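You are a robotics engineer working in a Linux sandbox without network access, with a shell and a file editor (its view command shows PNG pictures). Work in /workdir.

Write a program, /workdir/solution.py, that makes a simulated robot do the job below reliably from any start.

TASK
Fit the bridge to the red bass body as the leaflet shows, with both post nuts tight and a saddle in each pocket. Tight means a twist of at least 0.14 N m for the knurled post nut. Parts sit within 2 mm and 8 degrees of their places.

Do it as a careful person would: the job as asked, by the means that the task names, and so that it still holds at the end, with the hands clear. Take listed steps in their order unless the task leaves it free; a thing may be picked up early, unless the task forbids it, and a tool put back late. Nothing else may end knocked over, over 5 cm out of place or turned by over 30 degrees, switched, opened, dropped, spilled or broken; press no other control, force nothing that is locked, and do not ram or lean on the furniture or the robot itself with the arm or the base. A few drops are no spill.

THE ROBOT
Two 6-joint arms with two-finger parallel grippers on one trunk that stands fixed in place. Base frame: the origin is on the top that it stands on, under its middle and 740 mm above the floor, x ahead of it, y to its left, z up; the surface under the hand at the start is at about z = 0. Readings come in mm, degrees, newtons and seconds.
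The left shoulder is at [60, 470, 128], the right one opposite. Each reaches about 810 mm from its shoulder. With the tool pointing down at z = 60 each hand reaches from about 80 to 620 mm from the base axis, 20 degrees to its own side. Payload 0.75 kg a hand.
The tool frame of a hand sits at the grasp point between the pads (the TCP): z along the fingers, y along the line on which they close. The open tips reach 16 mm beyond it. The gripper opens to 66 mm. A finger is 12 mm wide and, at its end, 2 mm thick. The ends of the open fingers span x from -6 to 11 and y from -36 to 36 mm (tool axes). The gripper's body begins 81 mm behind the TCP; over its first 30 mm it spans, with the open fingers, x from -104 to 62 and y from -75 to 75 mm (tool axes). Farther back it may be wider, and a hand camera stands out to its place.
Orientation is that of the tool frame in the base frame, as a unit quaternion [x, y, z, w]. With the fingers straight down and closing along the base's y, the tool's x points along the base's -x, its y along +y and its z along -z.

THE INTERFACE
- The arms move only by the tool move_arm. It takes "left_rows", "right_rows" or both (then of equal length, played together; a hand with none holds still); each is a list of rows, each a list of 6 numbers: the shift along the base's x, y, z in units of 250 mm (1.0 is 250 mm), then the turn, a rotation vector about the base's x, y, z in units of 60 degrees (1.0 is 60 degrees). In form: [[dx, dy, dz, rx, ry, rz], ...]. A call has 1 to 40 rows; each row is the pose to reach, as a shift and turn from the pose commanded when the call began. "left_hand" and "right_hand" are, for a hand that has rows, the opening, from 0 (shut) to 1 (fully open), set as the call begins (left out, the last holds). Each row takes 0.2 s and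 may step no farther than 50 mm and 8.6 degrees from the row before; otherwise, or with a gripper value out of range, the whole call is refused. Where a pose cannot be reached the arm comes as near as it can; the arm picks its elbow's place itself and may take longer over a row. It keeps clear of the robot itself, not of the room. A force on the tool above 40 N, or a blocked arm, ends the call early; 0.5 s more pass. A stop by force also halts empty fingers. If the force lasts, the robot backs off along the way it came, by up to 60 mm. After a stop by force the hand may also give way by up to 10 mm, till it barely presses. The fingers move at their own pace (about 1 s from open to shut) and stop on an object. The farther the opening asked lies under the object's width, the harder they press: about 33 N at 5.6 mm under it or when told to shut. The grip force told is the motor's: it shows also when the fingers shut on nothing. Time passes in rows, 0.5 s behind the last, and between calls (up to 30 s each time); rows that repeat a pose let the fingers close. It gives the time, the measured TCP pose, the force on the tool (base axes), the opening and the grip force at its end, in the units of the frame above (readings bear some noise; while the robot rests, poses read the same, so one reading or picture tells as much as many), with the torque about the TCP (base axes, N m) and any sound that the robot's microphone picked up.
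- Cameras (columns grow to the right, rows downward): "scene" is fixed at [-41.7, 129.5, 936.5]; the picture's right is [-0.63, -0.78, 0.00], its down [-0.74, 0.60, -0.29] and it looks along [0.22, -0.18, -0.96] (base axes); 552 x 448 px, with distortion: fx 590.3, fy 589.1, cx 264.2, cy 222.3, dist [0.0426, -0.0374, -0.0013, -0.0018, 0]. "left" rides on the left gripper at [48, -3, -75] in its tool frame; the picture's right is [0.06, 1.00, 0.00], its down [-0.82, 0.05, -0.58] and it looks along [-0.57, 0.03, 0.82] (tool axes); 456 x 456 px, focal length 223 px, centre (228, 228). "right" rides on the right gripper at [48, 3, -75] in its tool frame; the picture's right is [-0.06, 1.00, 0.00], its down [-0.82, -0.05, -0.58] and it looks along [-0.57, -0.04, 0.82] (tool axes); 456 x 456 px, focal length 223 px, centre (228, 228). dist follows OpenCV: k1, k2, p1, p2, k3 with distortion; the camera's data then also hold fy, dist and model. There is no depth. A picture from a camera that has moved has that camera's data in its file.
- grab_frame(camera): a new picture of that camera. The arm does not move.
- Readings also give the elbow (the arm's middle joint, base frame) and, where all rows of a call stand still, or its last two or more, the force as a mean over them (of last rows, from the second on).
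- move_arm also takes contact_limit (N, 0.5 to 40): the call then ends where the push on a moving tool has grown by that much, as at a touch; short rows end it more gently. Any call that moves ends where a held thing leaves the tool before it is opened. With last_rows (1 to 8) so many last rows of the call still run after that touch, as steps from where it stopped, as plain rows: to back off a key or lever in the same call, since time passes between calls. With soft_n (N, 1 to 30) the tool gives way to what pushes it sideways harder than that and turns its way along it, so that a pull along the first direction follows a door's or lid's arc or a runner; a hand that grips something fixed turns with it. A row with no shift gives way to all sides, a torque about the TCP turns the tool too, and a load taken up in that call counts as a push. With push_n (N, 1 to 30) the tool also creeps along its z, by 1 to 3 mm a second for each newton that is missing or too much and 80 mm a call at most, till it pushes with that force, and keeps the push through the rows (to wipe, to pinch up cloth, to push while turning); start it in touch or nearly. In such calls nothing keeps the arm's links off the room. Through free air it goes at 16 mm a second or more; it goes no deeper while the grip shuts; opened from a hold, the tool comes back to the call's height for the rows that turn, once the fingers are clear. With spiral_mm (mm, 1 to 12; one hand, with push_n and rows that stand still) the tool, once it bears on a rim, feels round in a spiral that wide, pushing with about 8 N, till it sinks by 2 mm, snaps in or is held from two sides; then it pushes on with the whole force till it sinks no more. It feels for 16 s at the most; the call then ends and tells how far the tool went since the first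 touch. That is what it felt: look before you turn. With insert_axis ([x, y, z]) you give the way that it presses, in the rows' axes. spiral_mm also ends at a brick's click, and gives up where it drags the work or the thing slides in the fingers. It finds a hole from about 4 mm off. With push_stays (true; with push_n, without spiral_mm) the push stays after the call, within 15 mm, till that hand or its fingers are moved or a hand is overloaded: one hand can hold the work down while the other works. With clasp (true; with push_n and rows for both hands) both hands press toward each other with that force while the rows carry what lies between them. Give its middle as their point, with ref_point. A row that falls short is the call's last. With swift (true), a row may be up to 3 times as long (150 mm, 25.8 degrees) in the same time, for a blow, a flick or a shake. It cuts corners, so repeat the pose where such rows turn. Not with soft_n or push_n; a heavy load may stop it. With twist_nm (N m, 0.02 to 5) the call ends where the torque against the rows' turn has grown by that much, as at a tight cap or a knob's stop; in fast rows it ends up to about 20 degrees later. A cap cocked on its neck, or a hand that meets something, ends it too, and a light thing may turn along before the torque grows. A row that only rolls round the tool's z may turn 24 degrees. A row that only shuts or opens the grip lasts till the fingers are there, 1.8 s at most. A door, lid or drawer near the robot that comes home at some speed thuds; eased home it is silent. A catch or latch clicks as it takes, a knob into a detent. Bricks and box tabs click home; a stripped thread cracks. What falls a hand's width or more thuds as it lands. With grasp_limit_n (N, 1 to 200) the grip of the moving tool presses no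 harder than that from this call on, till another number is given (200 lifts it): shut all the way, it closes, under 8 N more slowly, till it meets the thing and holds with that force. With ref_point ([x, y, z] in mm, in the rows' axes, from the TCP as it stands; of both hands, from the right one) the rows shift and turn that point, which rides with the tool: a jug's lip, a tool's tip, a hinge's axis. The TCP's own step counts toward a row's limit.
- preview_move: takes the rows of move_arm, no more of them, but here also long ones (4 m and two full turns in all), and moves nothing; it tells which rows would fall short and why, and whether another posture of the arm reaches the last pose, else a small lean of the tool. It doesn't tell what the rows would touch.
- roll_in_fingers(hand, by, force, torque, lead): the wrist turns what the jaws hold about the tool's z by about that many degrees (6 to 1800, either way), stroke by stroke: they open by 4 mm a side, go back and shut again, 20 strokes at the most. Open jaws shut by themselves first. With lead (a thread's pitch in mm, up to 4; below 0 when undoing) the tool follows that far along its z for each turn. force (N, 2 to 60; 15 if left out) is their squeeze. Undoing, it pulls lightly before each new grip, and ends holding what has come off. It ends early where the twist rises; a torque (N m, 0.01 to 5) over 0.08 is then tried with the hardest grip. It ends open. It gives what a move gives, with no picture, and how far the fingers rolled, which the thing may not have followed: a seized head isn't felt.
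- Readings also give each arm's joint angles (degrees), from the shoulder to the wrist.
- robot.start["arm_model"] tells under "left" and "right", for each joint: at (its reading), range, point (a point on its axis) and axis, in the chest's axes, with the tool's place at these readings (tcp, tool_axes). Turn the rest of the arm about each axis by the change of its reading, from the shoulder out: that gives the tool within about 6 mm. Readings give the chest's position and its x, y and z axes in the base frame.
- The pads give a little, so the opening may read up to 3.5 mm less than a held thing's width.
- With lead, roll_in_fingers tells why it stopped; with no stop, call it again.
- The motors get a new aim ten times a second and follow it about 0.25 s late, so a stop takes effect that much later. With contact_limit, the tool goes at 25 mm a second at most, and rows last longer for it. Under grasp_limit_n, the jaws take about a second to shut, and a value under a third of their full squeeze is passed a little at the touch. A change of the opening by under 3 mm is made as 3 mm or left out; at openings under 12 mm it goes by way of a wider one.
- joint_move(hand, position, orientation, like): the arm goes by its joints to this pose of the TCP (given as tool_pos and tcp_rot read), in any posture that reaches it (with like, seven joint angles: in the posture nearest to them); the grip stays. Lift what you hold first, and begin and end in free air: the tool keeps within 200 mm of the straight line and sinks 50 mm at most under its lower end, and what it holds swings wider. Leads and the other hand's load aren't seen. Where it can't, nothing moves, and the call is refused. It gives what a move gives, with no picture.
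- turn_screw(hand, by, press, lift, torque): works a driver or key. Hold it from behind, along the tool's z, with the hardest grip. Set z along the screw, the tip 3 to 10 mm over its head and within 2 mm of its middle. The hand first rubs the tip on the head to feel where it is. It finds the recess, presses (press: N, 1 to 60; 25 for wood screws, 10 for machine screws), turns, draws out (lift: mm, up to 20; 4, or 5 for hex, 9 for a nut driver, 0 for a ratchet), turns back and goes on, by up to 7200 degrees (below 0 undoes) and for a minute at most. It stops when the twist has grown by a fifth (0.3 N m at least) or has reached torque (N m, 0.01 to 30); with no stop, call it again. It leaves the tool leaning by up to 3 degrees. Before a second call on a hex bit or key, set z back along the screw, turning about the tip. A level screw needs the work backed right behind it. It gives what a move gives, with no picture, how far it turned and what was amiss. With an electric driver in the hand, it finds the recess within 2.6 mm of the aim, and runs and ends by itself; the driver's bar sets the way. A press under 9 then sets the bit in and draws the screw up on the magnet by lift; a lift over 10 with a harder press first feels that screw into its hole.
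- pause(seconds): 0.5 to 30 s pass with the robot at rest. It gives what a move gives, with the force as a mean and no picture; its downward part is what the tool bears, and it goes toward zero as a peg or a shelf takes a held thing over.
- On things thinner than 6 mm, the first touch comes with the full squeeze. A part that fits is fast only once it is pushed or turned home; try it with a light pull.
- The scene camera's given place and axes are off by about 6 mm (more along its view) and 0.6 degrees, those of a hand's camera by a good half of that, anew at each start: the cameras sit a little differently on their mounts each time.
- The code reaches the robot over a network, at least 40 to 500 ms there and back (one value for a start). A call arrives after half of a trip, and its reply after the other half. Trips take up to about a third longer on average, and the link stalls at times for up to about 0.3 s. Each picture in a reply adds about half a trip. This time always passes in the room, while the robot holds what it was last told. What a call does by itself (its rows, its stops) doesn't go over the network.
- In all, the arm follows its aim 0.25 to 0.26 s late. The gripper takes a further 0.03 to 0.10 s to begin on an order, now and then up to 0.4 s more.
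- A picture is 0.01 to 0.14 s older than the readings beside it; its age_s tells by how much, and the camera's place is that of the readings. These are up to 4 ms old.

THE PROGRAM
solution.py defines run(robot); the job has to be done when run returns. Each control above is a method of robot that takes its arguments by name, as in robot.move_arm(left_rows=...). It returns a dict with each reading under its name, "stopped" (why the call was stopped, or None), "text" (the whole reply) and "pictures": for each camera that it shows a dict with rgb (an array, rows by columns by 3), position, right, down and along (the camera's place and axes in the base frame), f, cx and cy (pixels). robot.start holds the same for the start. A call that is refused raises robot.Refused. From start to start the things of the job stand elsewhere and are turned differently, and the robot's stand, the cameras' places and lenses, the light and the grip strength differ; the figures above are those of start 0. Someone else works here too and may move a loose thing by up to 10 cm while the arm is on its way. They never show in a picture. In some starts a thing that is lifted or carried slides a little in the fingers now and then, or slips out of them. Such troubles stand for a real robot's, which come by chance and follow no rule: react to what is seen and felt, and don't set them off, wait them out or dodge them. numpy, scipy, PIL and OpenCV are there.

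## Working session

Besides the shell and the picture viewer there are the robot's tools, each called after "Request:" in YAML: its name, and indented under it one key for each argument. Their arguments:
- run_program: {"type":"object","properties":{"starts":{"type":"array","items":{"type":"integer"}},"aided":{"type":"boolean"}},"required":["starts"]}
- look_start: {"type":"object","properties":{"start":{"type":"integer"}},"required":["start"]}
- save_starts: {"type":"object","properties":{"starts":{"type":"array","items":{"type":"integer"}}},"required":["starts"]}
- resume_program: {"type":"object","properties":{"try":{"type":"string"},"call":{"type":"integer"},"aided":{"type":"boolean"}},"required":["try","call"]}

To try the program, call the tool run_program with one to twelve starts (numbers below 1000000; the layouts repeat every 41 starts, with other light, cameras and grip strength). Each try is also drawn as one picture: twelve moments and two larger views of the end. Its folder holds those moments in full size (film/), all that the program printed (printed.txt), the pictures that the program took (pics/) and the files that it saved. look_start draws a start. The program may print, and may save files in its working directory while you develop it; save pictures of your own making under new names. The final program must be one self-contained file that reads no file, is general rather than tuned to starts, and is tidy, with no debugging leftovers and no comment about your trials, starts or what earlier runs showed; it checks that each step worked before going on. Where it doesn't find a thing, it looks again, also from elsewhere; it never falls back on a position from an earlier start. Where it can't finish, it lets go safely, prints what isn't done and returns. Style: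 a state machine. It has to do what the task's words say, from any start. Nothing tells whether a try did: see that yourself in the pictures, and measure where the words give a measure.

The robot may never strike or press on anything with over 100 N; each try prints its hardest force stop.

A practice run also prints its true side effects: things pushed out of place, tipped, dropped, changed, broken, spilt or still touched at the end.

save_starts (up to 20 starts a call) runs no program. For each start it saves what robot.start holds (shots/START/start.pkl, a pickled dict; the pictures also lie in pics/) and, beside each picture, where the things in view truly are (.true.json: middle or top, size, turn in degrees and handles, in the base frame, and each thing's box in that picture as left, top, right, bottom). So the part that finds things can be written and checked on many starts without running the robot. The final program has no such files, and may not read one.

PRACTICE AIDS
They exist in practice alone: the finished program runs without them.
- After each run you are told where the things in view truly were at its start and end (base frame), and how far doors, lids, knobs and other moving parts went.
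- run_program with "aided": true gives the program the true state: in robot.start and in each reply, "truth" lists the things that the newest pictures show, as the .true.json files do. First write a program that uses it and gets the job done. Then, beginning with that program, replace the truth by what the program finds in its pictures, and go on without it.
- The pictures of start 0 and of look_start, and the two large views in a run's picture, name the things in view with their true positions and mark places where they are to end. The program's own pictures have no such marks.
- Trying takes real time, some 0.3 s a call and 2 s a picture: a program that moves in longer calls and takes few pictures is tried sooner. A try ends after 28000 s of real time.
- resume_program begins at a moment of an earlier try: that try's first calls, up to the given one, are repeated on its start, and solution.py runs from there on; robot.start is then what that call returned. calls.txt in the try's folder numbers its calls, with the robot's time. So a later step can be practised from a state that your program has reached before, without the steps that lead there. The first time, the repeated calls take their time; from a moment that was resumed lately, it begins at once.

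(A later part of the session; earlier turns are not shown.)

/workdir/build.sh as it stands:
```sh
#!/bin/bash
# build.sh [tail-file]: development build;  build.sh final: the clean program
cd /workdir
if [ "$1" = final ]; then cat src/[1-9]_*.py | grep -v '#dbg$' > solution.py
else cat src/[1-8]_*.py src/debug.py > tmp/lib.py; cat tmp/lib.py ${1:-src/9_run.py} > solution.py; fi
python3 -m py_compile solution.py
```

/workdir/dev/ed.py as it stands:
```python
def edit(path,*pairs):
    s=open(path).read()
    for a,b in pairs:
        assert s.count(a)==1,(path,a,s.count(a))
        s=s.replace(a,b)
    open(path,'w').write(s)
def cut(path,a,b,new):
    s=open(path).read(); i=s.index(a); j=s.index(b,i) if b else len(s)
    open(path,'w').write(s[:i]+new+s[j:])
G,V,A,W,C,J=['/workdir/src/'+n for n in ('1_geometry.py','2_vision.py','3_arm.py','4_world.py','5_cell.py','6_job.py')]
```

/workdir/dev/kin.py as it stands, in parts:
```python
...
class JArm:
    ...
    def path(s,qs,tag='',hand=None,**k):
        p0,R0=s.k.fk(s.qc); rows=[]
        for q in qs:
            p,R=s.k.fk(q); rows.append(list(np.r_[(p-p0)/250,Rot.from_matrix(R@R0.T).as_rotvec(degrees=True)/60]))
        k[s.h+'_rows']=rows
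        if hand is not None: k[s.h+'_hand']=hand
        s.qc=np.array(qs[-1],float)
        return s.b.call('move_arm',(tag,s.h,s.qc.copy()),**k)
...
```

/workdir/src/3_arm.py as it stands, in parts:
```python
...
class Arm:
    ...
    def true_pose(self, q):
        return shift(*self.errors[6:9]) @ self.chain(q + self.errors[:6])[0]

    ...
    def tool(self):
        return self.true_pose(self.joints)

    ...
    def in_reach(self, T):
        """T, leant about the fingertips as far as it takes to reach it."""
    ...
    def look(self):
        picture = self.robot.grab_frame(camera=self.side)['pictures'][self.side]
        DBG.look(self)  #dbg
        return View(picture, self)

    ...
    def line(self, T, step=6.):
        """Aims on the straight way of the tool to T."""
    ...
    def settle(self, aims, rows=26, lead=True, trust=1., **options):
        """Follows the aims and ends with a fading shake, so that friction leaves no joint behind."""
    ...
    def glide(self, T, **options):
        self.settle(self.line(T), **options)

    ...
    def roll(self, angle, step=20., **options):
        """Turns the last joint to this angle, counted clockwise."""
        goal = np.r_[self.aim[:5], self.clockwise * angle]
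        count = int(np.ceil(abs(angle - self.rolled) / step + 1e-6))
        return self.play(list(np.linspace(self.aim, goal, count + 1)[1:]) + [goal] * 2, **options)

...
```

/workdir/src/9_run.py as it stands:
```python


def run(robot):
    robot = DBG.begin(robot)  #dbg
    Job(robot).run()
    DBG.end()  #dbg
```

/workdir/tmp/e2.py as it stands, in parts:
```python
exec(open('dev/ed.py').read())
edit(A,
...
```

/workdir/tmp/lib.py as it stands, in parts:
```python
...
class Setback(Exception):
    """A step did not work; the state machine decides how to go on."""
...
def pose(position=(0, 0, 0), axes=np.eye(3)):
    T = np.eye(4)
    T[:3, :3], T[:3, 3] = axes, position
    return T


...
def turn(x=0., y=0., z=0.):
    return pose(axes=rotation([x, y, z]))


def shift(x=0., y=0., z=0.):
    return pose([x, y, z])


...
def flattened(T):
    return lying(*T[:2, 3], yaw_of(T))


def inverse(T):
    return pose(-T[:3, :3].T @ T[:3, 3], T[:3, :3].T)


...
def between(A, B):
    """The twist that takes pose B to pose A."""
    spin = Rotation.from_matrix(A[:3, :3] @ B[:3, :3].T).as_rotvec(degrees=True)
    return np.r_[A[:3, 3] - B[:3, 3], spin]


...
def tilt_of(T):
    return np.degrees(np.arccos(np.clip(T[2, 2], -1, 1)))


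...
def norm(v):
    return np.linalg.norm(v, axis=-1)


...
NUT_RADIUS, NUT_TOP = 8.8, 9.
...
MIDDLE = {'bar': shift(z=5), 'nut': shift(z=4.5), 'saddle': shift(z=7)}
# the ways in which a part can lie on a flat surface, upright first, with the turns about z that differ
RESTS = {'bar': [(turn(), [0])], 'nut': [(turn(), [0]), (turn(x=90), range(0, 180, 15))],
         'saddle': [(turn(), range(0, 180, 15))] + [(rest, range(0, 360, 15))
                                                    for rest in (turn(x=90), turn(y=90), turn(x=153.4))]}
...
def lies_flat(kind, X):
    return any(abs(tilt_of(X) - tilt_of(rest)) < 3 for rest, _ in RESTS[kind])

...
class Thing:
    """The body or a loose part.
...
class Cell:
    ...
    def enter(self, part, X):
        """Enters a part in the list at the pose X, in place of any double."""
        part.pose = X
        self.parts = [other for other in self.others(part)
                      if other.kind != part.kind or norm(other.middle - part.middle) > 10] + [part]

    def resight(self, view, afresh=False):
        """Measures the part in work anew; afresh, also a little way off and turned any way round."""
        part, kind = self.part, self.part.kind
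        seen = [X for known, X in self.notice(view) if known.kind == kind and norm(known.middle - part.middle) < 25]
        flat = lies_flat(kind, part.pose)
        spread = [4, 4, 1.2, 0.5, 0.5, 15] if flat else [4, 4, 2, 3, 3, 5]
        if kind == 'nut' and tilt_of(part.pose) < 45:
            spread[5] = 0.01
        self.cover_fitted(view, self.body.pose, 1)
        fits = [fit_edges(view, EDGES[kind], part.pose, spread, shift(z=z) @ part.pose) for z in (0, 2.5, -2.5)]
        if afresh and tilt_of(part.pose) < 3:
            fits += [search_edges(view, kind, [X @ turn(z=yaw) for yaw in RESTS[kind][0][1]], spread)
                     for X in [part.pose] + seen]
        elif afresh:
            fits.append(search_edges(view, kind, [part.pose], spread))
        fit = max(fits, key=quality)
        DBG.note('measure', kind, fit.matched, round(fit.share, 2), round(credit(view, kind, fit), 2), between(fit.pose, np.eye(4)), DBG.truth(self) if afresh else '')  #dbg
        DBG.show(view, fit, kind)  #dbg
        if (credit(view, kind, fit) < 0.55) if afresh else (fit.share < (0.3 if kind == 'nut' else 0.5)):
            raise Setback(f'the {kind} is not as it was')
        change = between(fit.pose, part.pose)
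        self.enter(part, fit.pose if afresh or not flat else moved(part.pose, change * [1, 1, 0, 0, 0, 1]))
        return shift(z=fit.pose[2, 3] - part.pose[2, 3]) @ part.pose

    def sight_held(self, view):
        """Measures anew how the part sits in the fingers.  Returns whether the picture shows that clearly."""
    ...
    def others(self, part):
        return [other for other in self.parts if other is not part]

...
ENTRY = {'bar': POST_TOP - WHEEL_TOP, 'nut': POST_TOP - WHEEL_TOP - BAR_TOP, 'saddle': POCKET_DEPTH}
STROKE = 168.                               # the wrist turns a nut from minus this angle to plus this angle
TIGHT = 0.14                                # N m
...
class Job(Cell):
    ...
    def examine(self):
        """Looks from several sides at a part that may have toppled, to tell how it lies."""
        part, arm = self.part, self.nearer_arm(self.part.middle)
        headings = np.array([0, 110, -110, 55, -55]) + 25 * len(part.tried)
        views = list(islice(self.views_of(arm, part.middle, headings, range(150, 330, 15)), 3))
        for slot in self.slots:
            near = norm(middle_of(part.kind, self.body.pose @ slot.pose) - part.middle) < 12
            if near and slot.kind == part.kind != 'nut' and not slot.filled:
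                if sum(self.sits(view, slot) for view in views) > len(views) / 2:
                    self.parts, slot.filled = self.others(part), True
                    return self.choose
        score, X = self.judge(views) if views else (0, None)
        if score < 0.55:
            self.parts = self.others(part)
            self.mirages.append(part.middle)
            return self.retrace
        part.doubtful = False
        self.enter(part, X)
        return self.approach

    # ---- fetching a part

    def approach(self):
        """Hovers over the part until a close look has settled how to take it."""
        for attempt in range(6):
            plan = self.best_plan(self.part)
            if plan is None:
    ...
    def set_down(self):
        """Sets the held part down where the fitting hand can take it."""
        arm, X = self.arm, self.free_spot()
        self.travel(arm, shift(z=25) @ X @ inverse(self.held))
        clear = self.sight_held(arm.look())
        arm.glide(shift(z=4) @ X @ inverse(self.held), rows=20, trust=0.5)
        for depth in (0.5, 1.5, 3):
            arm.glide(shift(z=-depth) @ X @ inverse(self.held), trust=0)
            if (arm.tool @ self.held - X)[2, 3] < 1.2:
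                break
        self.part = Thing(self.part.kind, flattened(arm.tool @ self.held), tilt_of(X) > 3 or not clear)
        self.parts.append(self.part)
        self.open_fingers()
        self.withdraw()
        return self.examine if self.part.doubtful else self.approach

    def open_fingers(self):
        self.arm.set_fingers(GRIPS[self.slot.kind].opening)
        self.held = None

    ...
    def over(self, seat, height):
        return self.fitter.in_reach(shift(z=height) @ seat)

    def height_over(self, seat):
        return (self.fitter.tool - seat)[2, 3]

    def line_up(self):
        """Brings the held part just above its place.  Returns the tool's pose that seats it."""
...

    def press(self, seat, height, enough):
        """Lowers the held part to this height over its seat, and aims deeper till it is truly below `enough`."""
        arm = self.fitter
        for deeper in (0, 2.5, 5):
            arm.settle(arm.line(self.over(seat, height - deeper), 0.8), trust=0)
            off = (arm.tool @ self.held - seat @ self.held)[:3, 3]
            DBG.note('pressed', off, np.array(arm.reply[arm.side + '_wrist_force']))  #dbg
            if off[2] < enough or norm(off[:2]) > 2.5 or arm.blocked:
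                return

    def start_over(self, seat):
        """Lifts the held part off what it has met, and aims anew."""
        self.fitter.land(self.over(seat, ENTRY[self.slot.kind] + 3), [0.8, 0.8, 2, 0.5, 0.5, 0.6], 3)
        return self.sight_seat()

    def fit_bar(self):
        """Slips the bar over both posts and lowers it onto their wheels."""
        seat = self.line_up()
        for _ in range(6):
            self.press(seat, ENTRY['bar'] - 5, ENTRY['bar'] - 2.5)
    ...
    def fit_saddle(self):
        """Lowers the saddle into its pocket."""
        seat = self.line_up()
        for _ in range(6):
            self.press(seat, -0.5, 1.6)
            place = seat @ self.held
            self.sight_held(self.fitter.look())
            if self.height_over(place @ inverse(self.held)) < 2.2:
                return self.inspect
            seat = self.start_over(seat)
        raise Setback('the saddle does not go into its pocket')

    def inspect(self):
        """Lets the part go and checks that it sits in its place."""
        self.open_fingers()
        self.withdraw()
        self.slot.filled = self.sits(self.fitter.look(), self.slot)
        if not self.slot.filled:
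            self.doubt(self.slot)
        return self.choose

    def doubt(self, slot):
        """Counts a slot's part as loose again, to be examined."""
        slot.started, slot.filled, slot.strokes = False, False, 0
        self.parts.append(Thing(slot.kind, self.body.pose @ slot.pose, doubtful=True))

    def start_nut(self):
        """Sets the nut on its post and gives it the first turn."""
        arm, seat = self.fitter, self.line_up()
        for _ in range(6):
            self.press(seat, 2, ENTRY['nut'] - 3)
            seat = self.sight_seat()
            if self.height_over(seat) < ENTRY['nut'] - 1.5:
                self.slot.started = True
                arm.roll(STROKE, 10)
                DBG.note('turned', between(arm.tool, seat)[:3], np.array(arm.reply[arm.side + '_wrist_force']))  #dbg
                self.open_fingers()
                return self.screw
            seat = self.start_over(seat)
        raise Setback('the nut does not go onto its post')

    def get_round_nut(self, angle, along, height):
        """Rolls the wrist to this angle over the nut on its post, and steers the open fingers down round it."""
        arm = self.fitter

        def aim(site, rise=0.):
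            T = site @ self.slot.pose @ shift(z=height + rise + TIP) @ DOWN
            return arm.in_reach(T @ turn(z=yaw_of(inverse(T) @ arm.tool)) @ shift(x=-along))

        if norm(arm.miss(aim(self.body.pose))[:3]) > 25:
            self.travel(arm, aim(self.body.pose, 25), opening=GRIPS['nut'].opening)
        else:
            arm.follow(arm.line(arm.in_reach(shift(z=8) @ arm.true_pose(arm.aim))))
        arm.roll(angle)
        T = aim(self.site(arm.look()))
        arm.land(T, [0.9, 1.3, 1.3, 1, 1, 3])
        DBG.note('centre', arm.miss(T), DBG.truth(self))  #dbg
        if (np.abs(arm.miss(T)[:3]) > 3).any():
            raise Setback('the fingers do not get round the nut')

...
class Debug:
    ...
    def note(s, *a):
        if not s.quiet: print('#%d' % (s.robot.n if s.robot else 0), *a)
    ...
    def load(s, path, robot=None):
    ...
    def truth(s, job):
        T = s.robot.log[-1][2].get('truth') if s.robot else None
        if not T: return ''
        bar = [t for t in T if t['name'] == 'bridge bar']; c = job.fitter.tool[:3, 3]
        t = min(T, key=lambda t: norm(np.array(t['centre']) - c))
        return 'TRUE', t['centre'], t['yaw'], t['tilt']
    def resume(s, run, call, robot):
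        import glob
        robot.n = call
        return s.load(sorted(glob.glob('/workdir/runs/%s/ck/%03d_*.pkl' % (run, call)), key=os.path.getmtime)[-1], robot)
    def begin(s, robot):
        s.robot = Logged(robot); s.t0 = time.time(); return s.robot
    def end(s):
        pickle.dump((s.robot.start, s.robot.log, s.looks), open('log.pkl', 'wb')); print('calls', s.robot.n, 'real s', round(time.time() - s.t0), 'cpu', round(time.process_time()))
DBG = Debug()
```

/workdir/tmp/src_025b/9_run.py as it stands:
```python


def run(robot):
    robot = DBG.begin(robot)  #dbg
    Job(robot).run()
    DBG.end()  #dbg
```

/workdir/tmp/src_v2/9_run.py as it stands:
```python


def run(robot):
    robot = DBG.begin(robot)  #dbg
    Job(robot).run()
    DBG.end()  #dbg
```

```bash
cd /workdir && ls runs/031_start21/ck | head -20; grep -n "in hand" runs/031_start21/trace.txt | sed -n 5,14p | cut -c1-160; grep -n "measure nut\|judge" runs/031_start21/trace.txt | cut -c1-200 | head -14; cat dev/pic.py; ls runs/031_start21/pics | head -5; ls runs/031_start21/pics | wc -l
```

```text
000_survey.pkl
030_approach.pkl
030_choose.pkl
033_grasp.pkl
042_fit_bar.pkl
055_inspect.pkl
058_approach.pkl
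058_choose.pkl
060_grasp.pkl
068_start_nut.pkl
078_screw.pkl
085_screw.pkl
091_recover.pkl
093_choose.pkl
093_examine.pkl
093_retrace.pkl
100_retrace.pkl
104_choose.pkl
104_examine.pkl
111_approach.pkl
48:#55 in hand 187 0.84 0.84 change [-0.   -0.02 -0.01  0.06  0.    0.  ] at [ 3.47 -0.07 16.09] width 27.8
65:#68 in hand 36 0.75 0.75 change [-0.24 -0.15  0.54  0.1  -0.46  0.  ] at [-0.18 -0.15 17.45] width 16.6
67:#70 in hand 43 0.86 0.86 change [ 0.49  0.02  1.74  0.24  0.78 -0.  ] at [ 0.31 -0.13 19.18] width 16.6
72:#74 in hand 41 0.84 0.84 change [-0.36 -0.04  0.63  0.22 -0.38  0.  ] at [-0.04 -0.17 19.81] width 16.6
76:#76 in hand 36 0.73 0.73 change [-0.07 -0.06  0.1  -0.13 -0.15 -0.  ] at [-0.11 -0.23 19.91] width 16.6
110:#120 in hand 38 0.81 0.81 change [-0.15 -0.15  0.27 -0.09  0.7   0.  ] at [ 1.08 -0.15 18.83] width 16.8
112:#122 in hand 42 0.88 0.88 change [-0.23  0.01  0.27  0.16 -0.47 -0.  ] at [ 0.85 -0.14 19.11] width 16.8
118:#127 in hand 42 0.88 0.88 change [-0.01  0.02  0.03  0.18  0.07 -0.  ] at [ 0.84 -0.12 19.14] width 16.8
124:#131 in hand 33 0.7 0.7 change [-0.11 -0.08 -0.04  0.04 -0.48 -0.  ] at [ 0.73 -0.21 19.1 ] width 16.6
230:#266 in hand 47 0.98 0.98 change [-0.82 -0.18  0.55 -0.01 -0.69 -0.  ] at [ 0.39 -0.18 18.49] width 16.8
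57:#60 measure nut 71 0.96 0.96 [350.77 -87.97  -0.84  -0.01  -0.08   0.  ] ('TRUE', [351.0, -88.0, 5.0], -105.0, 0)
60:#62 measure nut 54 0.73 0.73 [350.77 -87.72  -1.24   0.02  -0.09   0.  ] 
63:#65 measure nut 68 0.92 0.92 [350.85 -88.02  -0.71  -0.05   0.     0.  ] 
95:#100 judge [(0.18, 0, 0, 57)] [ 435.56 -233.91   53.4     0.11   -0.06    1.26] ('TRUE', [409.0, -240.0, 62.0], 45.0, 180)
100:#111 judge [(0.86, 0, 0, 60), (0.85, 0, 0, 60), (0.85, 1, 0, 60), (0.84, 0, 0, 60), (0.84, 2, 2, 60), (0.84, 0, 0, 60), (0.77, 1, 1, 60), (0.27, 90, 0, 62), (0.27, 89, 0, 62)] [ 408.12 -239.89   5
103:#113 measure nut 62 0.84 0.84 [ 408.46 -239.97   55.38   -0.28   -0.18    5.06] ('TRUE', [409.0, -240.0, 62.0], 45.0, 180)
106:#115 measure nut 62 0.84 0.84 [ 408.24 -240.03   56.5    -0.29   -0.11    5.06] 
108:#117 measure nut 53 0.72 0.72 [ 408.32 -239.86   56.27   -0.25   -0.2     5.06] 
219:#255 judge [(0.87, 0, 0, 60), (0.87, 0, 0, 59), (0.87, 0, 0, 60), (0.86, 0, 0, 60), (0.86, 0, 0, 60), (0.85, 1, -1, 59), (0.85, 0, 0, 59), (0.85, 2, 1, 60), (0.84, 0, 0, 60)] [ 432.01 -239.85   55
222:#258 measure nut 64 0.86 0.86 [ 431.76 -240.06   55.59   -0.1    -0.03   -2.51] ('TRUE', [433.0, -240.0, 62.0], -92.0, 180)
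225:#260 measure nut 60 0.81 0.81 [ 431.76 -239.99   55.76   -0.11   -0.06   -2.51] 
228:#263 measure nut 55 0.74 0.74 [ 431.71 -240.     56.01   -0.17    0.04   -2.51] 
336:#398 judge [(0.87, 0, 0, 61), (0.86, 0, 0, 60), (0.86, 0, 0, 59), (0.86, 0, 0, 60), (0.86, 0, 0, 59), (0.85, 0, 0, 59), (0.85, 1, -2, 60), (0.84, 0, 0, 59), (0.84, 0, 0, 60)] [ 432.82 -239.71   56
339:#400 measure nut 61 0.82 0.82 [ 433.19 -239.59   55.94   -0.18   -0.06   11.21] ('TRUE', [433.0, -240.0, 62.0], -40.0, 180)
# pic.py run cols scale call|file ...   -> /tmp/m.png
import sys,os,pickle,glob
sys.path.insert(0,'/workdir/dev'); from mont import mont
d='/workdir/runs/'+sys.argv[1]; log=pickle.load(open(d+'/log.pkl','rb'))[1]
g=[i+1 for i,l in enumerate(log) if l[0]=='grab_frame']
f=sorted(glob.glob(d+'/pics/*.png'),key=lambda p:int(os.path.basename(p).split('_')[0])); files=dict(zip(g,f[len(f)-len(g):]))
L=[]
for a in sys.argv[4:]: L+= [files[int(a)]] if a.isdigit() else sorted(glob.glob(d+'/'+a))
mont('/tmp/m.png',int(sys.argv[2]),float(sys.argv[3]),L)
000_left.json
000_left.png
000_right.json
000_right.png
000_scene.json
238
```

```bash
cd /workdir && python3 dev/pic.py 031_start21 4 1.3 'dbg/060_nut.png' 'dbg/062_nut.png' 'dbg/065_nut.png' 'dbg/070_held.png' 'dbg/113_nut.png' 'dbg/115_nut.png' 'dbg/117_nut.png' 'dbg/122_held.png'; cat dev/off.py; cat > tmp/c1.py <<'E'
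import sys; sys.path.insert(0,'dev')
import glob,os,pickle,cv2,numpy as np
def files(run):
    d='/workdir/runs/'+run; log=pickle.load(open(d+'/log.pkl','rb'))[1]
    g=[i+1 for i,l in enumerate(log) if l[0]=='grab_frame']
    f=sorted(glob.glob(d+'/pics/*.png'),key=lambda p:int(os.path.basename(p).split('_')[0])); return dict(zip(g,f[len(f)-len(g):]))
F=files('031_start21')
ims=[]
for c in (62,65,70,74,115,117,122,127):
    im=cv2.imread(F[c])[215:345,163:293]; im=(255*np.clip(im/160.,0,1)**.55).astype(np.uint8)
    ims.append(cv2.resize(im,None,fx=3,fy=3,interpolation=cv2.INTER_CUBIC))
cv2.imwrite('/tmp/m2.png',np.vstack([np.hstack(ims[:4]),np.hstack(ims[4:])]))
E
python3 tmp/c1.py
```

```text
# offline access to a run:  r=Run('010_start0'); v=r.view(call)
exec(open('/workdir/tmp/lib.py').read())
import json,glob
sys.path.insert(0,'/workdir/dev'); from mont import mont
class Run:
    def __init__(s,d,st=None):
        s.d=d='/workdir/runs/'+d; L=pickle.load(open(d+'/log.pkl','rb'))
        if isinstance(L,list): s.start=pickle.load(open('/workdir/shots/%d/start.pkl'%(int(d.split('start')[1])),'rb')); s.log=L; s.looks={}
        else: s.start,s.log,s.looks=L
        if 'arm_model' not in s.start or not {'right','left'}<=set(s.start.get('pictures',{})): s.start=pickle.load(open('/workdir/shots/%d/start.pkl'%(int(d.split('start')[1])%41),'rb'))
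        s.job=Job(s); g=[i+1 for i,l in enumerate(s.log) if l[0]=='grab_frame']
        f=sorted(glob.glob(d+'/pics/*.png'),key=lambda p:int(os.path.basename(p).split('_')[0]))
        s.files=dict(zip(g,f[len(f)-len(g):])); s.grabs=g
    def view(s,n,own=True):
        side=s.log[n-1][1]['camera']; a=s.job.left if side=='left' else s.job.right
        if n in s.looks:
            _,a.joints,a.opening,e,m,a.balance=s.looks[n]
            if own: a.errors,a.first_mount=e,m
        else: a.take([l[2] for l in s.log[:n] if 'left_tool_pos' in l[2]][-1])
        pic=dict(s.start['pictures'][side]); pic['rgb']=cv2.imread(s.files[n])[...,::-1].copy()
        return View(pic,a)
def bundle(items,model,g0,gsig,rounds=(3,2,1.5,1.5,1.5)):
    """items: dict(view,X,sig,key); model(g,item,eye)->edges with a fixed count"""
    g=np.array(g0,float); keys=sorted({it['key'] for it in items},key=str); x=np.zeros((len(keys),6)); G=len(g)
    sig=np.array([[it['sig'] for it in items if it['key']==k][0] for k in keys],float)
    for reach in rounds:
        R=[];J=[];W0=[]
        for it in items:
            k=keys.index(it['key']); X=it['Xf']=moved(it['X'],x[k]); v=it['view']; eye=it.setdefault('eye',placed(inverse(X),v.pose[:3,3])); E=model(g,it,eye)
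            f,n,st,sh=find_edges(v,X,E,reach); P=placed(X,E[:,:3]); r=((f-v.project(P))*n).sum(1); j=np.zeros((len(r),G+6*len(keys)))
            j[:,G+6*k:G+6*k+6]=pixel_slopes(v,X,P,n)
            for i in range(G): j[:,i]=((v.project(placed(X,model(g+1e-3*np.eye(G)[i],it,eye)[:,:3]))-v.project(P))*n).sum(1)/1e-3
            R.append(r);J.append(j);W0.append(np.clip((st-2)/6,0,1)); it['fit']=Fit(X,np.eye(6),0,0); DBG.fit(v,it['fit'],P,(st>3)&(np.abs(r)<.6),sh); it['r']=r; it['st']=st
        r,J,w0=np.concatenate(R),np.vstack(J),np.concatenate(W0); z=np.r_[g,x.ravel()]; z0=np.r_[g0,0*x.ravel()]; W=np.diag(1/np.r_[gsig,sig.ravel()]**2); d=0*z
        for k in range(4):
            rr=r-J@d; w=4*w0/(1+(rr/max(.45,reach*.45/(1+k)))**2)**2; H=J.T@(J*w[:,None])+W; d=d+np.linalg.solve(H,J.T@(w*rr)-W@(z+d-z0))
        g=(z+d)[:G]; x=(z+d)[G:].reshape(-1,6)
    print('g',g,'\nsd',np.sqrt(np.diag(np.linalg.inv(H)))[:G],'rms',np.sqrt((w*rr**2).sum()/w.sum()).round(3))
    return g,dict(zip(keys,x))
def picture(view,fits,half=None):
    DBG.show(view,fits,'',half); return DBG.image
```

View /tmp/m2.png

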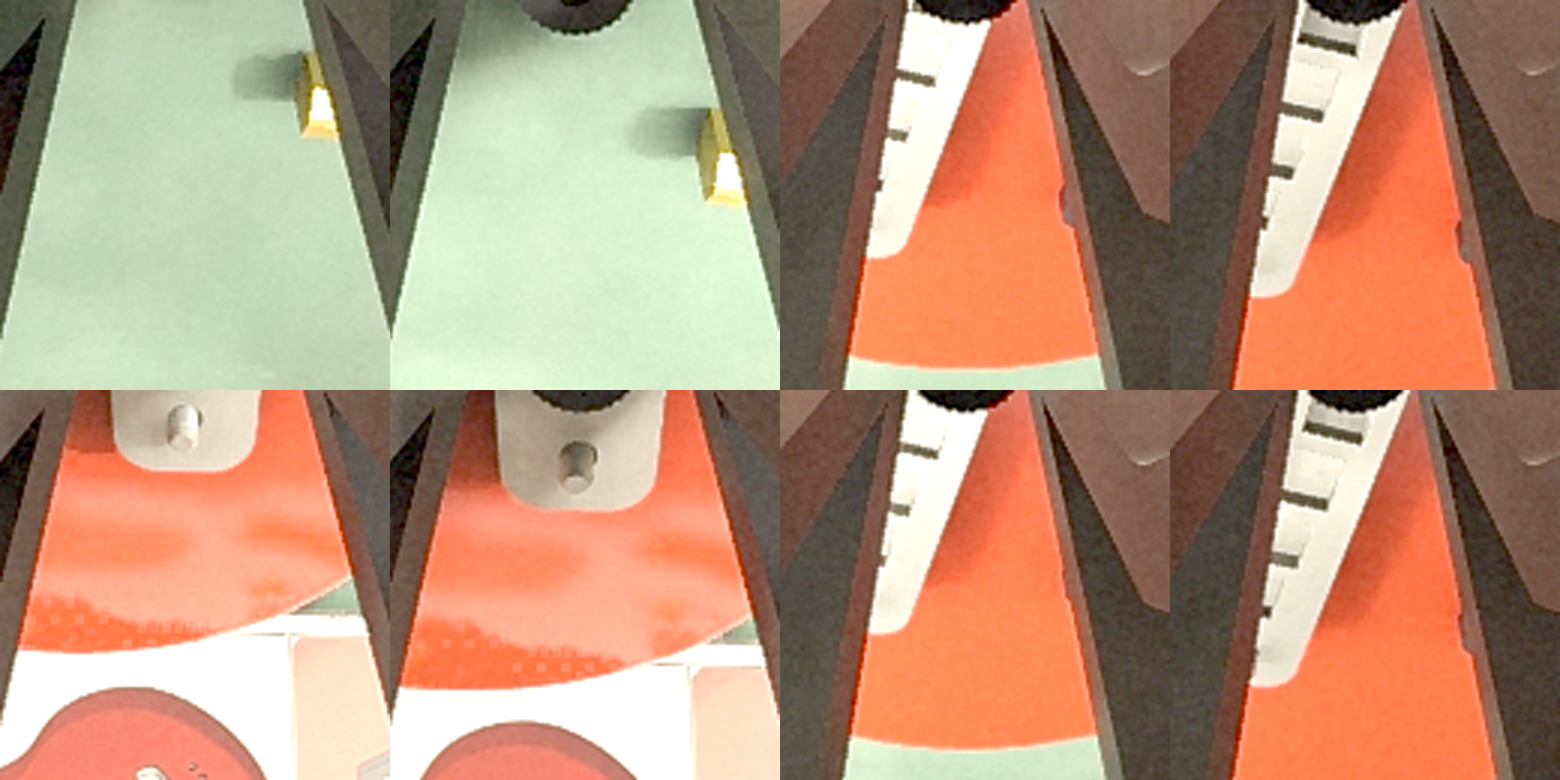

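```bash
cd /workdir && sed -i 's/\[215:345,163:293\]/[160:240,183:263]/; s/fx=3,fy=3/fx=4,fy=4/; s/im\/160./im\/110./' tmp/c1.py && python3 tmp/c1.py
```

```text
(no output)
```

View /tmp/m2.png

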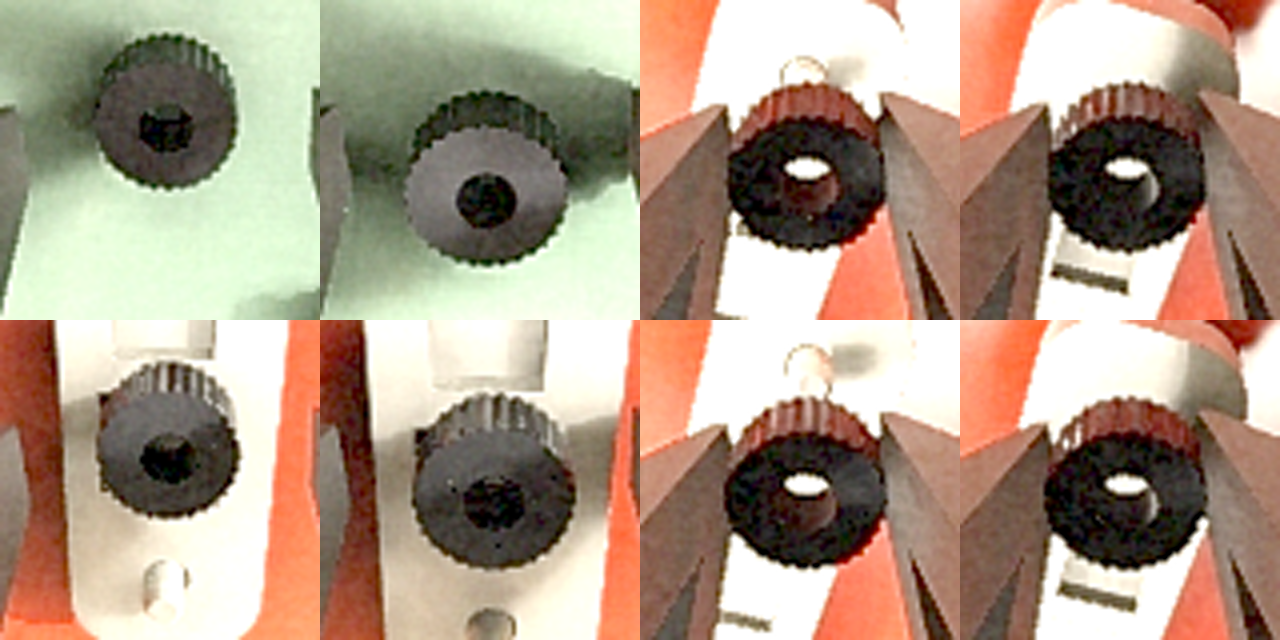

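```bash
cd /workdir && cat > dev/x9.py <<'E'
def run(robot):
    import traceback
    robot = DBG.begin(robot); job = DBG.resume(*RESUME, robot); arm = job.fitter; DBG.quiet = True
    def true():
        T = [t for t in robot.grab_frame(camera=arm.side)['truth'] if 'nut' in t['name']]
        t = min(T, key=lambda t: norm(np.array(t['centre']) - arm.tool[:3, 3])); return t['centre'], t['tilt']
    def go(h, fix, name):
        arm.settle(arm.line(shift(*fix) @ job.over(seat, h), 0.8), trust=0)
        off = (arm.tool @ job.held - seat @ job.held)[:3, 3]
        print(name, h, fix, 'off', off, np.array(arm.reply[arm.side + '_wrist_force']), true()); return off
    def pull():
        arm.roll(STROKE, 10); turned = arm.tool; print('turned', true())
        arm.glide(shift(z=6) @ turned, rows=16, trust=0); print('pulled', between(arm.tool, turned)[:3], true())
        return job.height_over(turned) < 3
    try:
        seat = job.line_up(); print(true())
        for heights in PLAN:
            fix = np.zeros(2)
            for i in range(5):
                off = go(4, fix, 'press')
                if norm(off[:2]) < 0.9 and off[2] < 4.8: break
                fix = fix - 0.7 * off[:2]
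            for h in heights: off = go(h, fix, 'deeper')
            if pull(): break
            arm.roll(-STROKE); seat = job.start_over(seat)
    except Exception: traceback.print_exc()
    DBG.end()
RESUME = ('031_start21', 68); PLAN = [(2.5, 1, -1, -3, -6), (2.5,), ()]
E
./build.sh dev/x9.py
```

```text
(no output)
```

Request:
resume_program:
  try: "031_start21"
  call: 68
  aided: true

```text
start 21: the program crashed; ended at 217 s after 0 calls; force stops 0; side effects: br nut2 is still touched; picture: runs/032_start21/film.png
truly, at the start (base frame, mm): bridge bar middle [448.0, -112.0, 5.0], turned -95.0 degrees; brass saddle middle [231.0, -12.0, 8.0], turned 132.0 degrees; brass saddle middle [269.0, -116.0, 8.0], turned -121.0 degrees; brass saddle middle [370.0, -44.0, 8.0], turned 20.0 degrees; brass saddle middle [286.0, -74.0, 8.0], turned 125.0 degrees; knurled post nut middle [528.0, 10.0, 5.0], turned 85.0 degrees; knurled post nut middle [351.0, -88.0, 5.0], turned -105.0 degrees; pole piece middle [301.0, 59.0, 19.0], turned 90.0 degrees; pole piece middle [265.0, 59.0, 19.0], turned 90.0 degrees; pole piece middle [301.0, 93.0, 19.0], turned 90.0 degrees; pole piece middle [265.0, 93.0, 19.0], turned 90.0 degrees; pole piece middle [301.0, 127.0, 19.0], turned 90.0 degrees; pole piece middle [265.0, 127.0, 19.0], turned 90.0 degrees; wound coil middle [368.0, 110.0, 6.0], turned -88.0 degrees; pole piece middle [301.0, 161.0, 19.0], turned 90.0 degrees; pole piece middle [265.0, 161.0, 19.0], turned 90.0 degrees
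truly, at the end (base frame, mm): bridge bar middle [383.0, -240.0, 52.0], turned -90.0 degrees; brass saddle middle [231.0, -12.0, 8.0], turned 132.0 degrees; brass saddle middle [269.0, -116.0, 8.0], turned -121.0 degrees; brass saddle middle [370.0, -44.0, 8.0], turned 20.0 degrees; brass saddle middle [286.0, -74.0, 8.0], turned 125.0 degrees; knurled post nut middle [528.0, 10.0, 5.0], turned 85.0 degrees; knurled post nut middle [351.0, -90.0, 44.0], turned -105.0 degrees; pole piece middle [301.0, 59.0, 19.0], turned 90.0 degrees; pole piece middle [265.0, 59.0, 19.0], turned 90.0 degrees; pole piece middle [301.0, 93.0, 19.0], turned 90.0 degrees; pole piece middle [265.0, 93.0, 19.0], turned 90.0 degrees; wound coil middle [368.0, 110.0, 6.0], turned -88.0 degrees; wound coil middle [428.0, 110.0, 6.0], turned -93.0 degrees; pole piece middle [301.0, 127.0, 19.0], turned 90.0 degrees; pole piece middle [265.0, 127.0, 19.0], turned 90.0 degrees; pole piece middle [301.0, 161.0, 19.0], turned 90.0 degrees
Traceback (most recent call last):
  File "solution.py", line 1853, in run
    robot = DBG.begin(robot); job = DBG.resume(*RESUME, robot); arm = job.fitter; DBG.quiet = True
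                                    ~~~~~~~~~~^^^^^^^^^^^^^^^^
  File "solution.py", line 1845, in resume
    return s.load(sorted(glob.glob('/workdir/runs/%s/ck/%03d_*.pkl' % (run, call)), key=os.path.getmtime)[-1], robot)
           ~~~~~~^^^^^^^^^^^^^^^^^^^^^^^^^^^^^^^^^^^^^^^^^^^^^^^^^^^^^^^^^^^^^^^^^^^^^^^^^^^^^^^^^^^^^^^^^^^^^^^^^^^^
  File "solution.py", line 1831, in load
    with gzip.open(path, 'rb') as f: j = U(f).load()
                                         ~~~~~~~~~^^
  File "solution.py", line 1830, in persistent_load
    def persistent_load(self, name): return globals()[name]
                                            ~~~~~~~~~^^^^^^
KeyError: 'Exp'
```

```bash
cd /workdir && sed -i "s/def persistent_load(self, name): return globals()\[name\]/def persistent_load(self, name): return globals().get(name, Job)/" src/debug.py && ./build.sh dev/x9.py
```

```text
(no output)
```

Request:
resume_program:
  try: "031_start21"
  call: 68
  aided: true

```text
start 21: the program ran to its end; ended at 306 s after 26 calls; force stops 0; side effects: br nut2 is still touched; picture: runs/033_start21/film.png
truly, at the start (base frame, mm): bridge bar middle [448.0, -112.0, 5.0], turned -95.0 degrees; brass saddle middle [231.0, -12.0, 8.0], turned 132.0 degrees; brass saddle middle [269.0, -116.0, 8.0], turned -121.0 degrees; brass saddle middle [370.0, -44.0, 8.0], turned 20.0 degrees; brass saddle middle [286.0, -74.0, 8.0], turned 125.0 degrees; knurled post nut middle [528.0, 10.0, 5.0], turned 85.0 degrees; knurled post nut middle [351.0, -88.0, 5.0], turned -105.0 degrees; pole piece middle [301.0, 59.0, 19.0], turned 90.0 degrees; pole piece middle [265.0, 59.0, 19.0], turned 90.0 degrees; pole piece middle [301.0, 93.0, 19.0], turned 90.0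 degrees; pole piece middle [265.0, 93.0, 19.0], turned 90.0 degrees; pole piece middle [301.0, 127.0, 19.0], turned 90.0 degrees; pole piece middle [265.0, 127.0, 19.0], turned 90.0 degrees; wound coil middle [368.0, 110.0, 6.0], turned -88.0 degrees; pole piece middle [301.0, 161.0, 19.0], turned 90.0 degrees; pole piece middle [265.0, 161.0, 19.0], turned 90.0 degrees
truly, at the end (base frame, mm): bridge bar middle [379.0, -239.0, 52.0], turned -89.0 degrees; brass saddle middle [231.0, -12.0, 8.0], turned 132.0 degrees; brass saddle middle [269.0, -116.0, 8.0], turned -121.0 degrees; brass saddle middle [370.0, -44.0, 8.0], turned 20.0 degrees; brass saddle middle [286.0, -74.0, 8.0], turned 125.0 degrees; knurled post nut middle [528.0, 10.0, 5.0], turned 85.0 degrees; knurled post nut middle [429.0, -239.0, 67.0], turned 90.0 degrees; red bass body middle [380.0, -373.0, 32.0], turned -89.0 degrees; bridge leaflet middle [650.0, -269.0, 133.0], turned -91.0 degrees; brass base plate middle [283.0, 485.0, 26.0], turned -90.0 degrees; alnico bar middle [358.0, 485.0, 18.0], turned -90.0 degrees; pole piece middle [301.0, 59.0, 19.0], turned 90.0 degrees; pole piece middle [265.0, 59.0, 19.0], turned 90.0 degrees; wound coil middle [428.0, 110.0, 6.0], turned -93.0 degrees; pole piece middle [301.0, 93.0, 19.0], turned 90.0 degrees; wound coil middle [368.0, 110.0, 6.0], turned -88.0 degrees
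([434.0, -238.0, 75.0], 0)
press 4 [0. 0.] off [-0.01  0.07  4.93] [-2.3 -2.5 -1.9] ([433.0, -240.0, 69.0], 0)
press 4 [ 0.   -0.05] off [0.13 0.07 4.82] [-0.9 -0.6 -1.3] ([433.0, -240.0, 69.0], 0)
press 4 [-0.09 -0.1 ] off [ 0.23 -0.03  4.12] [4.1 2.3 0.9] ([433.0, -240.0, 68.0], 0)
deeper 2.5 [-0.09 -0.1 ] off [0.36 0.22 3.52] [-0.6 -0.5  0.9] ([433.0, -240.0, 68.0], 0)
deeper 1 [-0.09 -0.1 ] off [0.4  0.22 3.52] [3.8 2.2 6.4] ([433.0, -240.0, 68.0], 0)
deeper -1 [-0.09 -0.1 ] off [0.4  0.22 3.52] [-6.7 -3.4  0.8] ([433.0, -240.0, 68.0], 0)
deeper -3 [-0.09 -0.1 ] off [0.43 0.28 3.4 ] [-0.4 -0.6  8.4] ([433.0, -240.0, 67.0], 0)
deeper -6 [-0.09 -0.1 ] off [0.62 0.32 3.2 ] [-6.  -4.8  6.9] ([433.0, -240.0, 67.0], 0)
turned ([433.0, -240.0, 67.0], 0)
pulled [-3.6   1.4   0.12] ([429.0, -239.0, 67.0], 0)
calls 94 real s 104 cpu 2
```

```bash
cd /workdir && cat > tmp/e3.py <<'E'
exec(open('dev/ed.py').read())
edit(V,
("""# the ways in which a part can lie""","""FLIPPED = shift(z=NUT_TOP) @ turn(x=180)    # a nut on its other face, which looks the same
# the ways in which a part can lie"""),
("""    return any(abs(tilt_of(X) - tilt_of(rest)) < 3 for rest, _ in RESTS[kind])""",
"""    return any(abs(tilt_of(X) - tilt) < 3 for tilt in [180] + [tilt_of(rest) for rest, _ in RESTS[kind]])"""))
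edit(C,
('''        """Enters a part in the list at the pose X, in place of any double."""
        part.pose = X
''','''        """Enters a part in the list at the pose X, in place of any double."""
        part.pose = X @ FLIPPED if part.kind == 'nut' and X[:3, 2] @ part.pose[:3, 2] < 0 else X
'''),
("if kind == 'nut' and tilt_of(part.pose) < 45:","if kind == 'nut' and abs(part.pose[2, 2]) > 0.7:"))
cut(J,"    def press(self, seat","    def start_over(",'''    def press(self, seat, height, enough):
        """Lowers the held part to this height over its seat, and steers against any drift till it is below `enough`."""
        arm, aim = self.fitter, np.array([0., 0., height])
        for _ in range(5):
            arm.settle(arm.line(arm.in_reach(shift(*aim) @ seat), 0.8), trust=0)
            off = ((arm.tool - seat) @ self.held)[:3, 3]
            DBG.note('pressed', aim, off, np.array(arm.reply[arm.side + '_wrist_force']))  #dbg
            if off[2] < enough or arm.blocked:
                return
            aim -= [*0.7 * off[:2], 1.5 * (norm(off[:2]) < 1 or off[2] > ENTRY[self.slot.kind] + 1)]

    def off_seat(self, seat):
        """How far the held part is from its place, after a look whether it has slid in the fingers."""
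        place = seat @ self.held
        self.sight_held(self.fitter.look())
        DBG.note('off seat', (self.fitter.tool @ self.held - place)[:3, 3], DBG.truth(self))  #dbg
        return (self.fitter.tool @ self.held - place)[:3, 3]

''')
edit(J,("""            place = seat @ self.held
            self.sight_held(self.fitter.look())
            if self.height_over(place @ inverse(self.held)) < 2.2:
""","""            if self.off_seat(seat)[2] < 2.2:
"""),
("""        self.part = Thing(self.part.kind, flattened(arm.tool @ self.held), tilt_of(X) > 3 or not clear)
""","""        left = arm.tool @ self.held
        self.part = Thing(self.part.kind, left if tilt_of(X) > 3 else flattened(left), tilt_of(X) > 3 or not clear)
"""),
("""    def doubt(self, slot):""","""    def doubt(self, slot, attitude=np.eye(4)):"""),
("self.body.pose @ slot.pose, doubtful=True))","self.body.pose @ slot.pose @ attitude, doubtful=True))"),
("""            self.doubt(self.slot)
            raise Setback('the nut turns""","""            self.doubt(self.slot, FLIPPED)
            raise Setback('the nut turns"""),
("""        self.enter(part, X)
        return self.approach
""","""        self.enter(part, X)
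        for slot in self.slots:
            off = between(part.pose, self.body.pose @ slot.pose)
            on_post = norm(off[:2]) < 4 and off[2] > -5 and tilt_of(part.pose) < 12
            if on_post and slot.kind == part.kind == 'nut' and not slot.filled:
                self.parts, slot.started = self.others(part), True
                return self.choose
        return self.approach
"""),
("""STROKE = 168. ""","""THREAD = 3.5                                # how far above its place the thread's start stops a nut
STROKE = 168. """))
cut(J,"    def start_nut(self):","    def get_round_nut(",'''    def start_nut(self):
        """Sets the nut on its post and gives it the first turn.  A nut that sinks past the thread is upside down."""
        arm, seat = self.fitter, self.line_up()
        for _ in range(6):
            self.press(seat, THREAD + 0.5, THREAD + 1.1)
            arm.settle(arm.line(arm.in_reach(shift(z=-5) @ arm.true_pose(arm.aim)), 0.8), trust=0)
            off = self.off_seat(seat)
            if off[2] < THREAD - 2.2:
                self.held = self.held @ FLIPPED
                raise Setback('the nut is upside down')
            if norm(off[:2]) < 2 and self.thread_takes():
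                self.open_fingers()
                return self.screw
            seat = self.start_over(seat)
        raise Setback('the thread does not take the nut')

    def thread_takes(self):
        """Gives the held nut one turn and pulls lightly.  Returns whether it hangs on."""
        arm, self.slot.started = self.fitter, True
        arm.roll(STROKE, 10)
        turned = arm.tool
        arm.glide(arm.in_reach(shift(z=6) @ turned), rows=16, trust=0)
        DBG.note('pulled', between(arm.tool, turned), arm.opening)  #dbg
        self.slot.started = self.height_over(turned) < 3
        if not self.slot.started:
            arm.roll(-STROKE)
        return self.slot.started

''')
E
python3 tmp/e3.py && ./build.sh dev/x8.py && echo ok
```

```text
ok
```

Request:
run_program:
  starts: [34,21]
  aided: true

```text
start 34: the program ran to its end; ended at 990 s after 440 calls; force stops 0; side effects: none; picture: runs/034_start34/film.png
truly, at the start (base frame, mm): bridge bar middle [403.0, -39.0, 5.0], turned -108.0 degrees; brass saddle middle [519.0, -48.0, 8.0], turned 20.0 degrees; brass saddle middle [185.0, -235.0, 8.0], turned -2.0 degrees; brass saddle middle [113.0, -63.0, 8.0], turned -165.0 degrees; brass saddle middle [345.0, 38.0, 8.0], turned 112.0 degrees; knurled post nut middle [589.0, 45.0, 5.0], turned 147.0 degrees; knurled post nut middle [80.0, -155.0, 5.0], turned -139.0 degrees; alnico bar middle [358.0, 485.0, 18.0], turned -90.0 degrees; red bass body middle [383.0, -374.0, 32.0], turned -90.0 degrees; brass base plate middle [283.0, 485.0, 26.0], turned -90.0 degrees; pickup leaflet middle [642.0, 300.0, 133.0], turned -90.0 degrees; bridge leaflet middle [642.0, -230.0, 133.0], turned -90.0 degrees; pole piece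 middle [301.0, 161.0, 19.0], turned 90.0 degrees; pole piece middle [265.0, 161.0, 19.0], turned 90.0 degrees
truly, at the end (base frame, mm): bridge bar middle [357.0, -254.0, 52.0], turned -87.0 degrees; brass saddle middle [519.0, -48.0, 8.0], turned 20.0 degrees; brass saddle middle [185.0, -235.0, 8.0], turned -2.0 degrees; brass saddle middle [113.0, -63.0, 8.0], turned -165.0 degrees; brass saddle middle [345.0, 38.0, 8.0], turned 112.0 degrees; knurled post nut middle [589.0, 45.0, 5.0], turned 147.0 degrees; knurled post nut middle [407.0, -251.0, 62.0], turned 47.0 degrees; red bass body middle [365.0, -388.0, 32.0], turned -87.0 degrees; bridge leaflet middle [642.0, -230.0, 133.0], turned -90.0 degrees; brass base plate middle [283.0, 485.0, 26.0], turned -90.0 degrees; alnico bar middle [358.0, 485.0, 18.0], turned -90.0 degrees; pole piece middle [301.0, 59.0, 19.0], turned 90.0 degrees; pole piece middle [265.0, 59.0, 19.0], turned 90.0 degrees; pole piece middle [301.0, 161.0, 19.0], turned 90.0 degrees; pole piece middle [265.0, 161.0, 19.0], turned 90.0 degrees; pole piece middle [301.0, 93.0, 19.0], turned 90.0 degrees
done

start 21: the program ran to its end; ended at 1260 s after 626 calls; force stops 0; side effects: br bar is still touched; br nut2 is still touched; picture: runs/034_start21/film.png
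truly, at the start (base frame, mm): bridge bar middle [448.0, -112.0, 5.0], turned -95.0 degrees; brass saddle middle [231.0, -12.0, 8.0], turned 132.0 degrees; brass saddle middle [269.0, -116.0, 8.0], turned -121.0 degrees; brass saddle middle [370.0, -44.0, 8.0], turned 20.0 degrees; brass saddle middle [286.0, -74.0, 8.0], turned 125.0 degrees; knurled post nut middle [528.0, 10.0, 5.0], turned 85.0 degrees; knurled post nut middle [351.0, -88.0, 5.0], turned -105.0 degrees; pole piece middle [301.0, 59.0, 19.0], turned 90.0 degrees; pole piece middle [265.0, 59.0, 19.0], turned 90.0 degrees; pole piece middle [301.0, 93.0, 19.0], turned 90.0 degrees; pole piece middle [265.0, 93.0, 19.0], turned 90.0 degrees; pole piece middle [301.0, 127.0, 19.0], turned 90.0 degrees; pole piece middle [265.0, 127.0, 19.0], turned 90.0 degrees; wound coil middle [368.0, 110.0, 6.0], turned -88.0 degrees; pole piece middle [301.0, 161.0, 19.0], turned 90.0 degrees; pole piece middle [265.0, 161.0, 19.0], turned 90.0 degrees
truly, at the end (base frame, mm): bridge bar middle [374.0, -229.0, 52.0], turned -88.0 degrees; brass saddle middle [231.0, -12.0, 8.0], turned 132.0 degrees; brass saddle middle [269.0, -116.0, 8.0], turned -121.0 degrees; brass saddle middle [370.0, -44.0, 8.0], turned 20.0 degrees; brass saddle middle [286.0, -74.0, 8.0], turned 125.0 degrees; knurled post nut middle [528.0, 10.0, 5.0], turned 85.0 degrees; knurled post nut middle [425.0, -227.0, 62.0], turned 41.0 degrees; red bass body middle [379.0, -363.0, 32.0], turned -88.0 degrees; bridge leaflet middle [650.0, -269.0, 133.0], turned -91.0 degrees; pole piece middle [301.0, 59.0, 19.0], turned 90.0 degrees; pole piece middle [265.0, 59.0, 19.0], turned 90.0 degrees; wound coil middle [428.0, 110.0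, 6.0], turned -93.0 degrees; pole piece middle [301.0, 93.0, 19.0], turned 90.0 degrees; wound coil middle [368.0, 110.0, 6.0], turned -88.0 degrees; pole piece middle [265.0, 93.0, 19.0], turned 90.0 degrees; pole piece middle [301.0, 161.0, 19.0], turned 90.0 degrees
done
```

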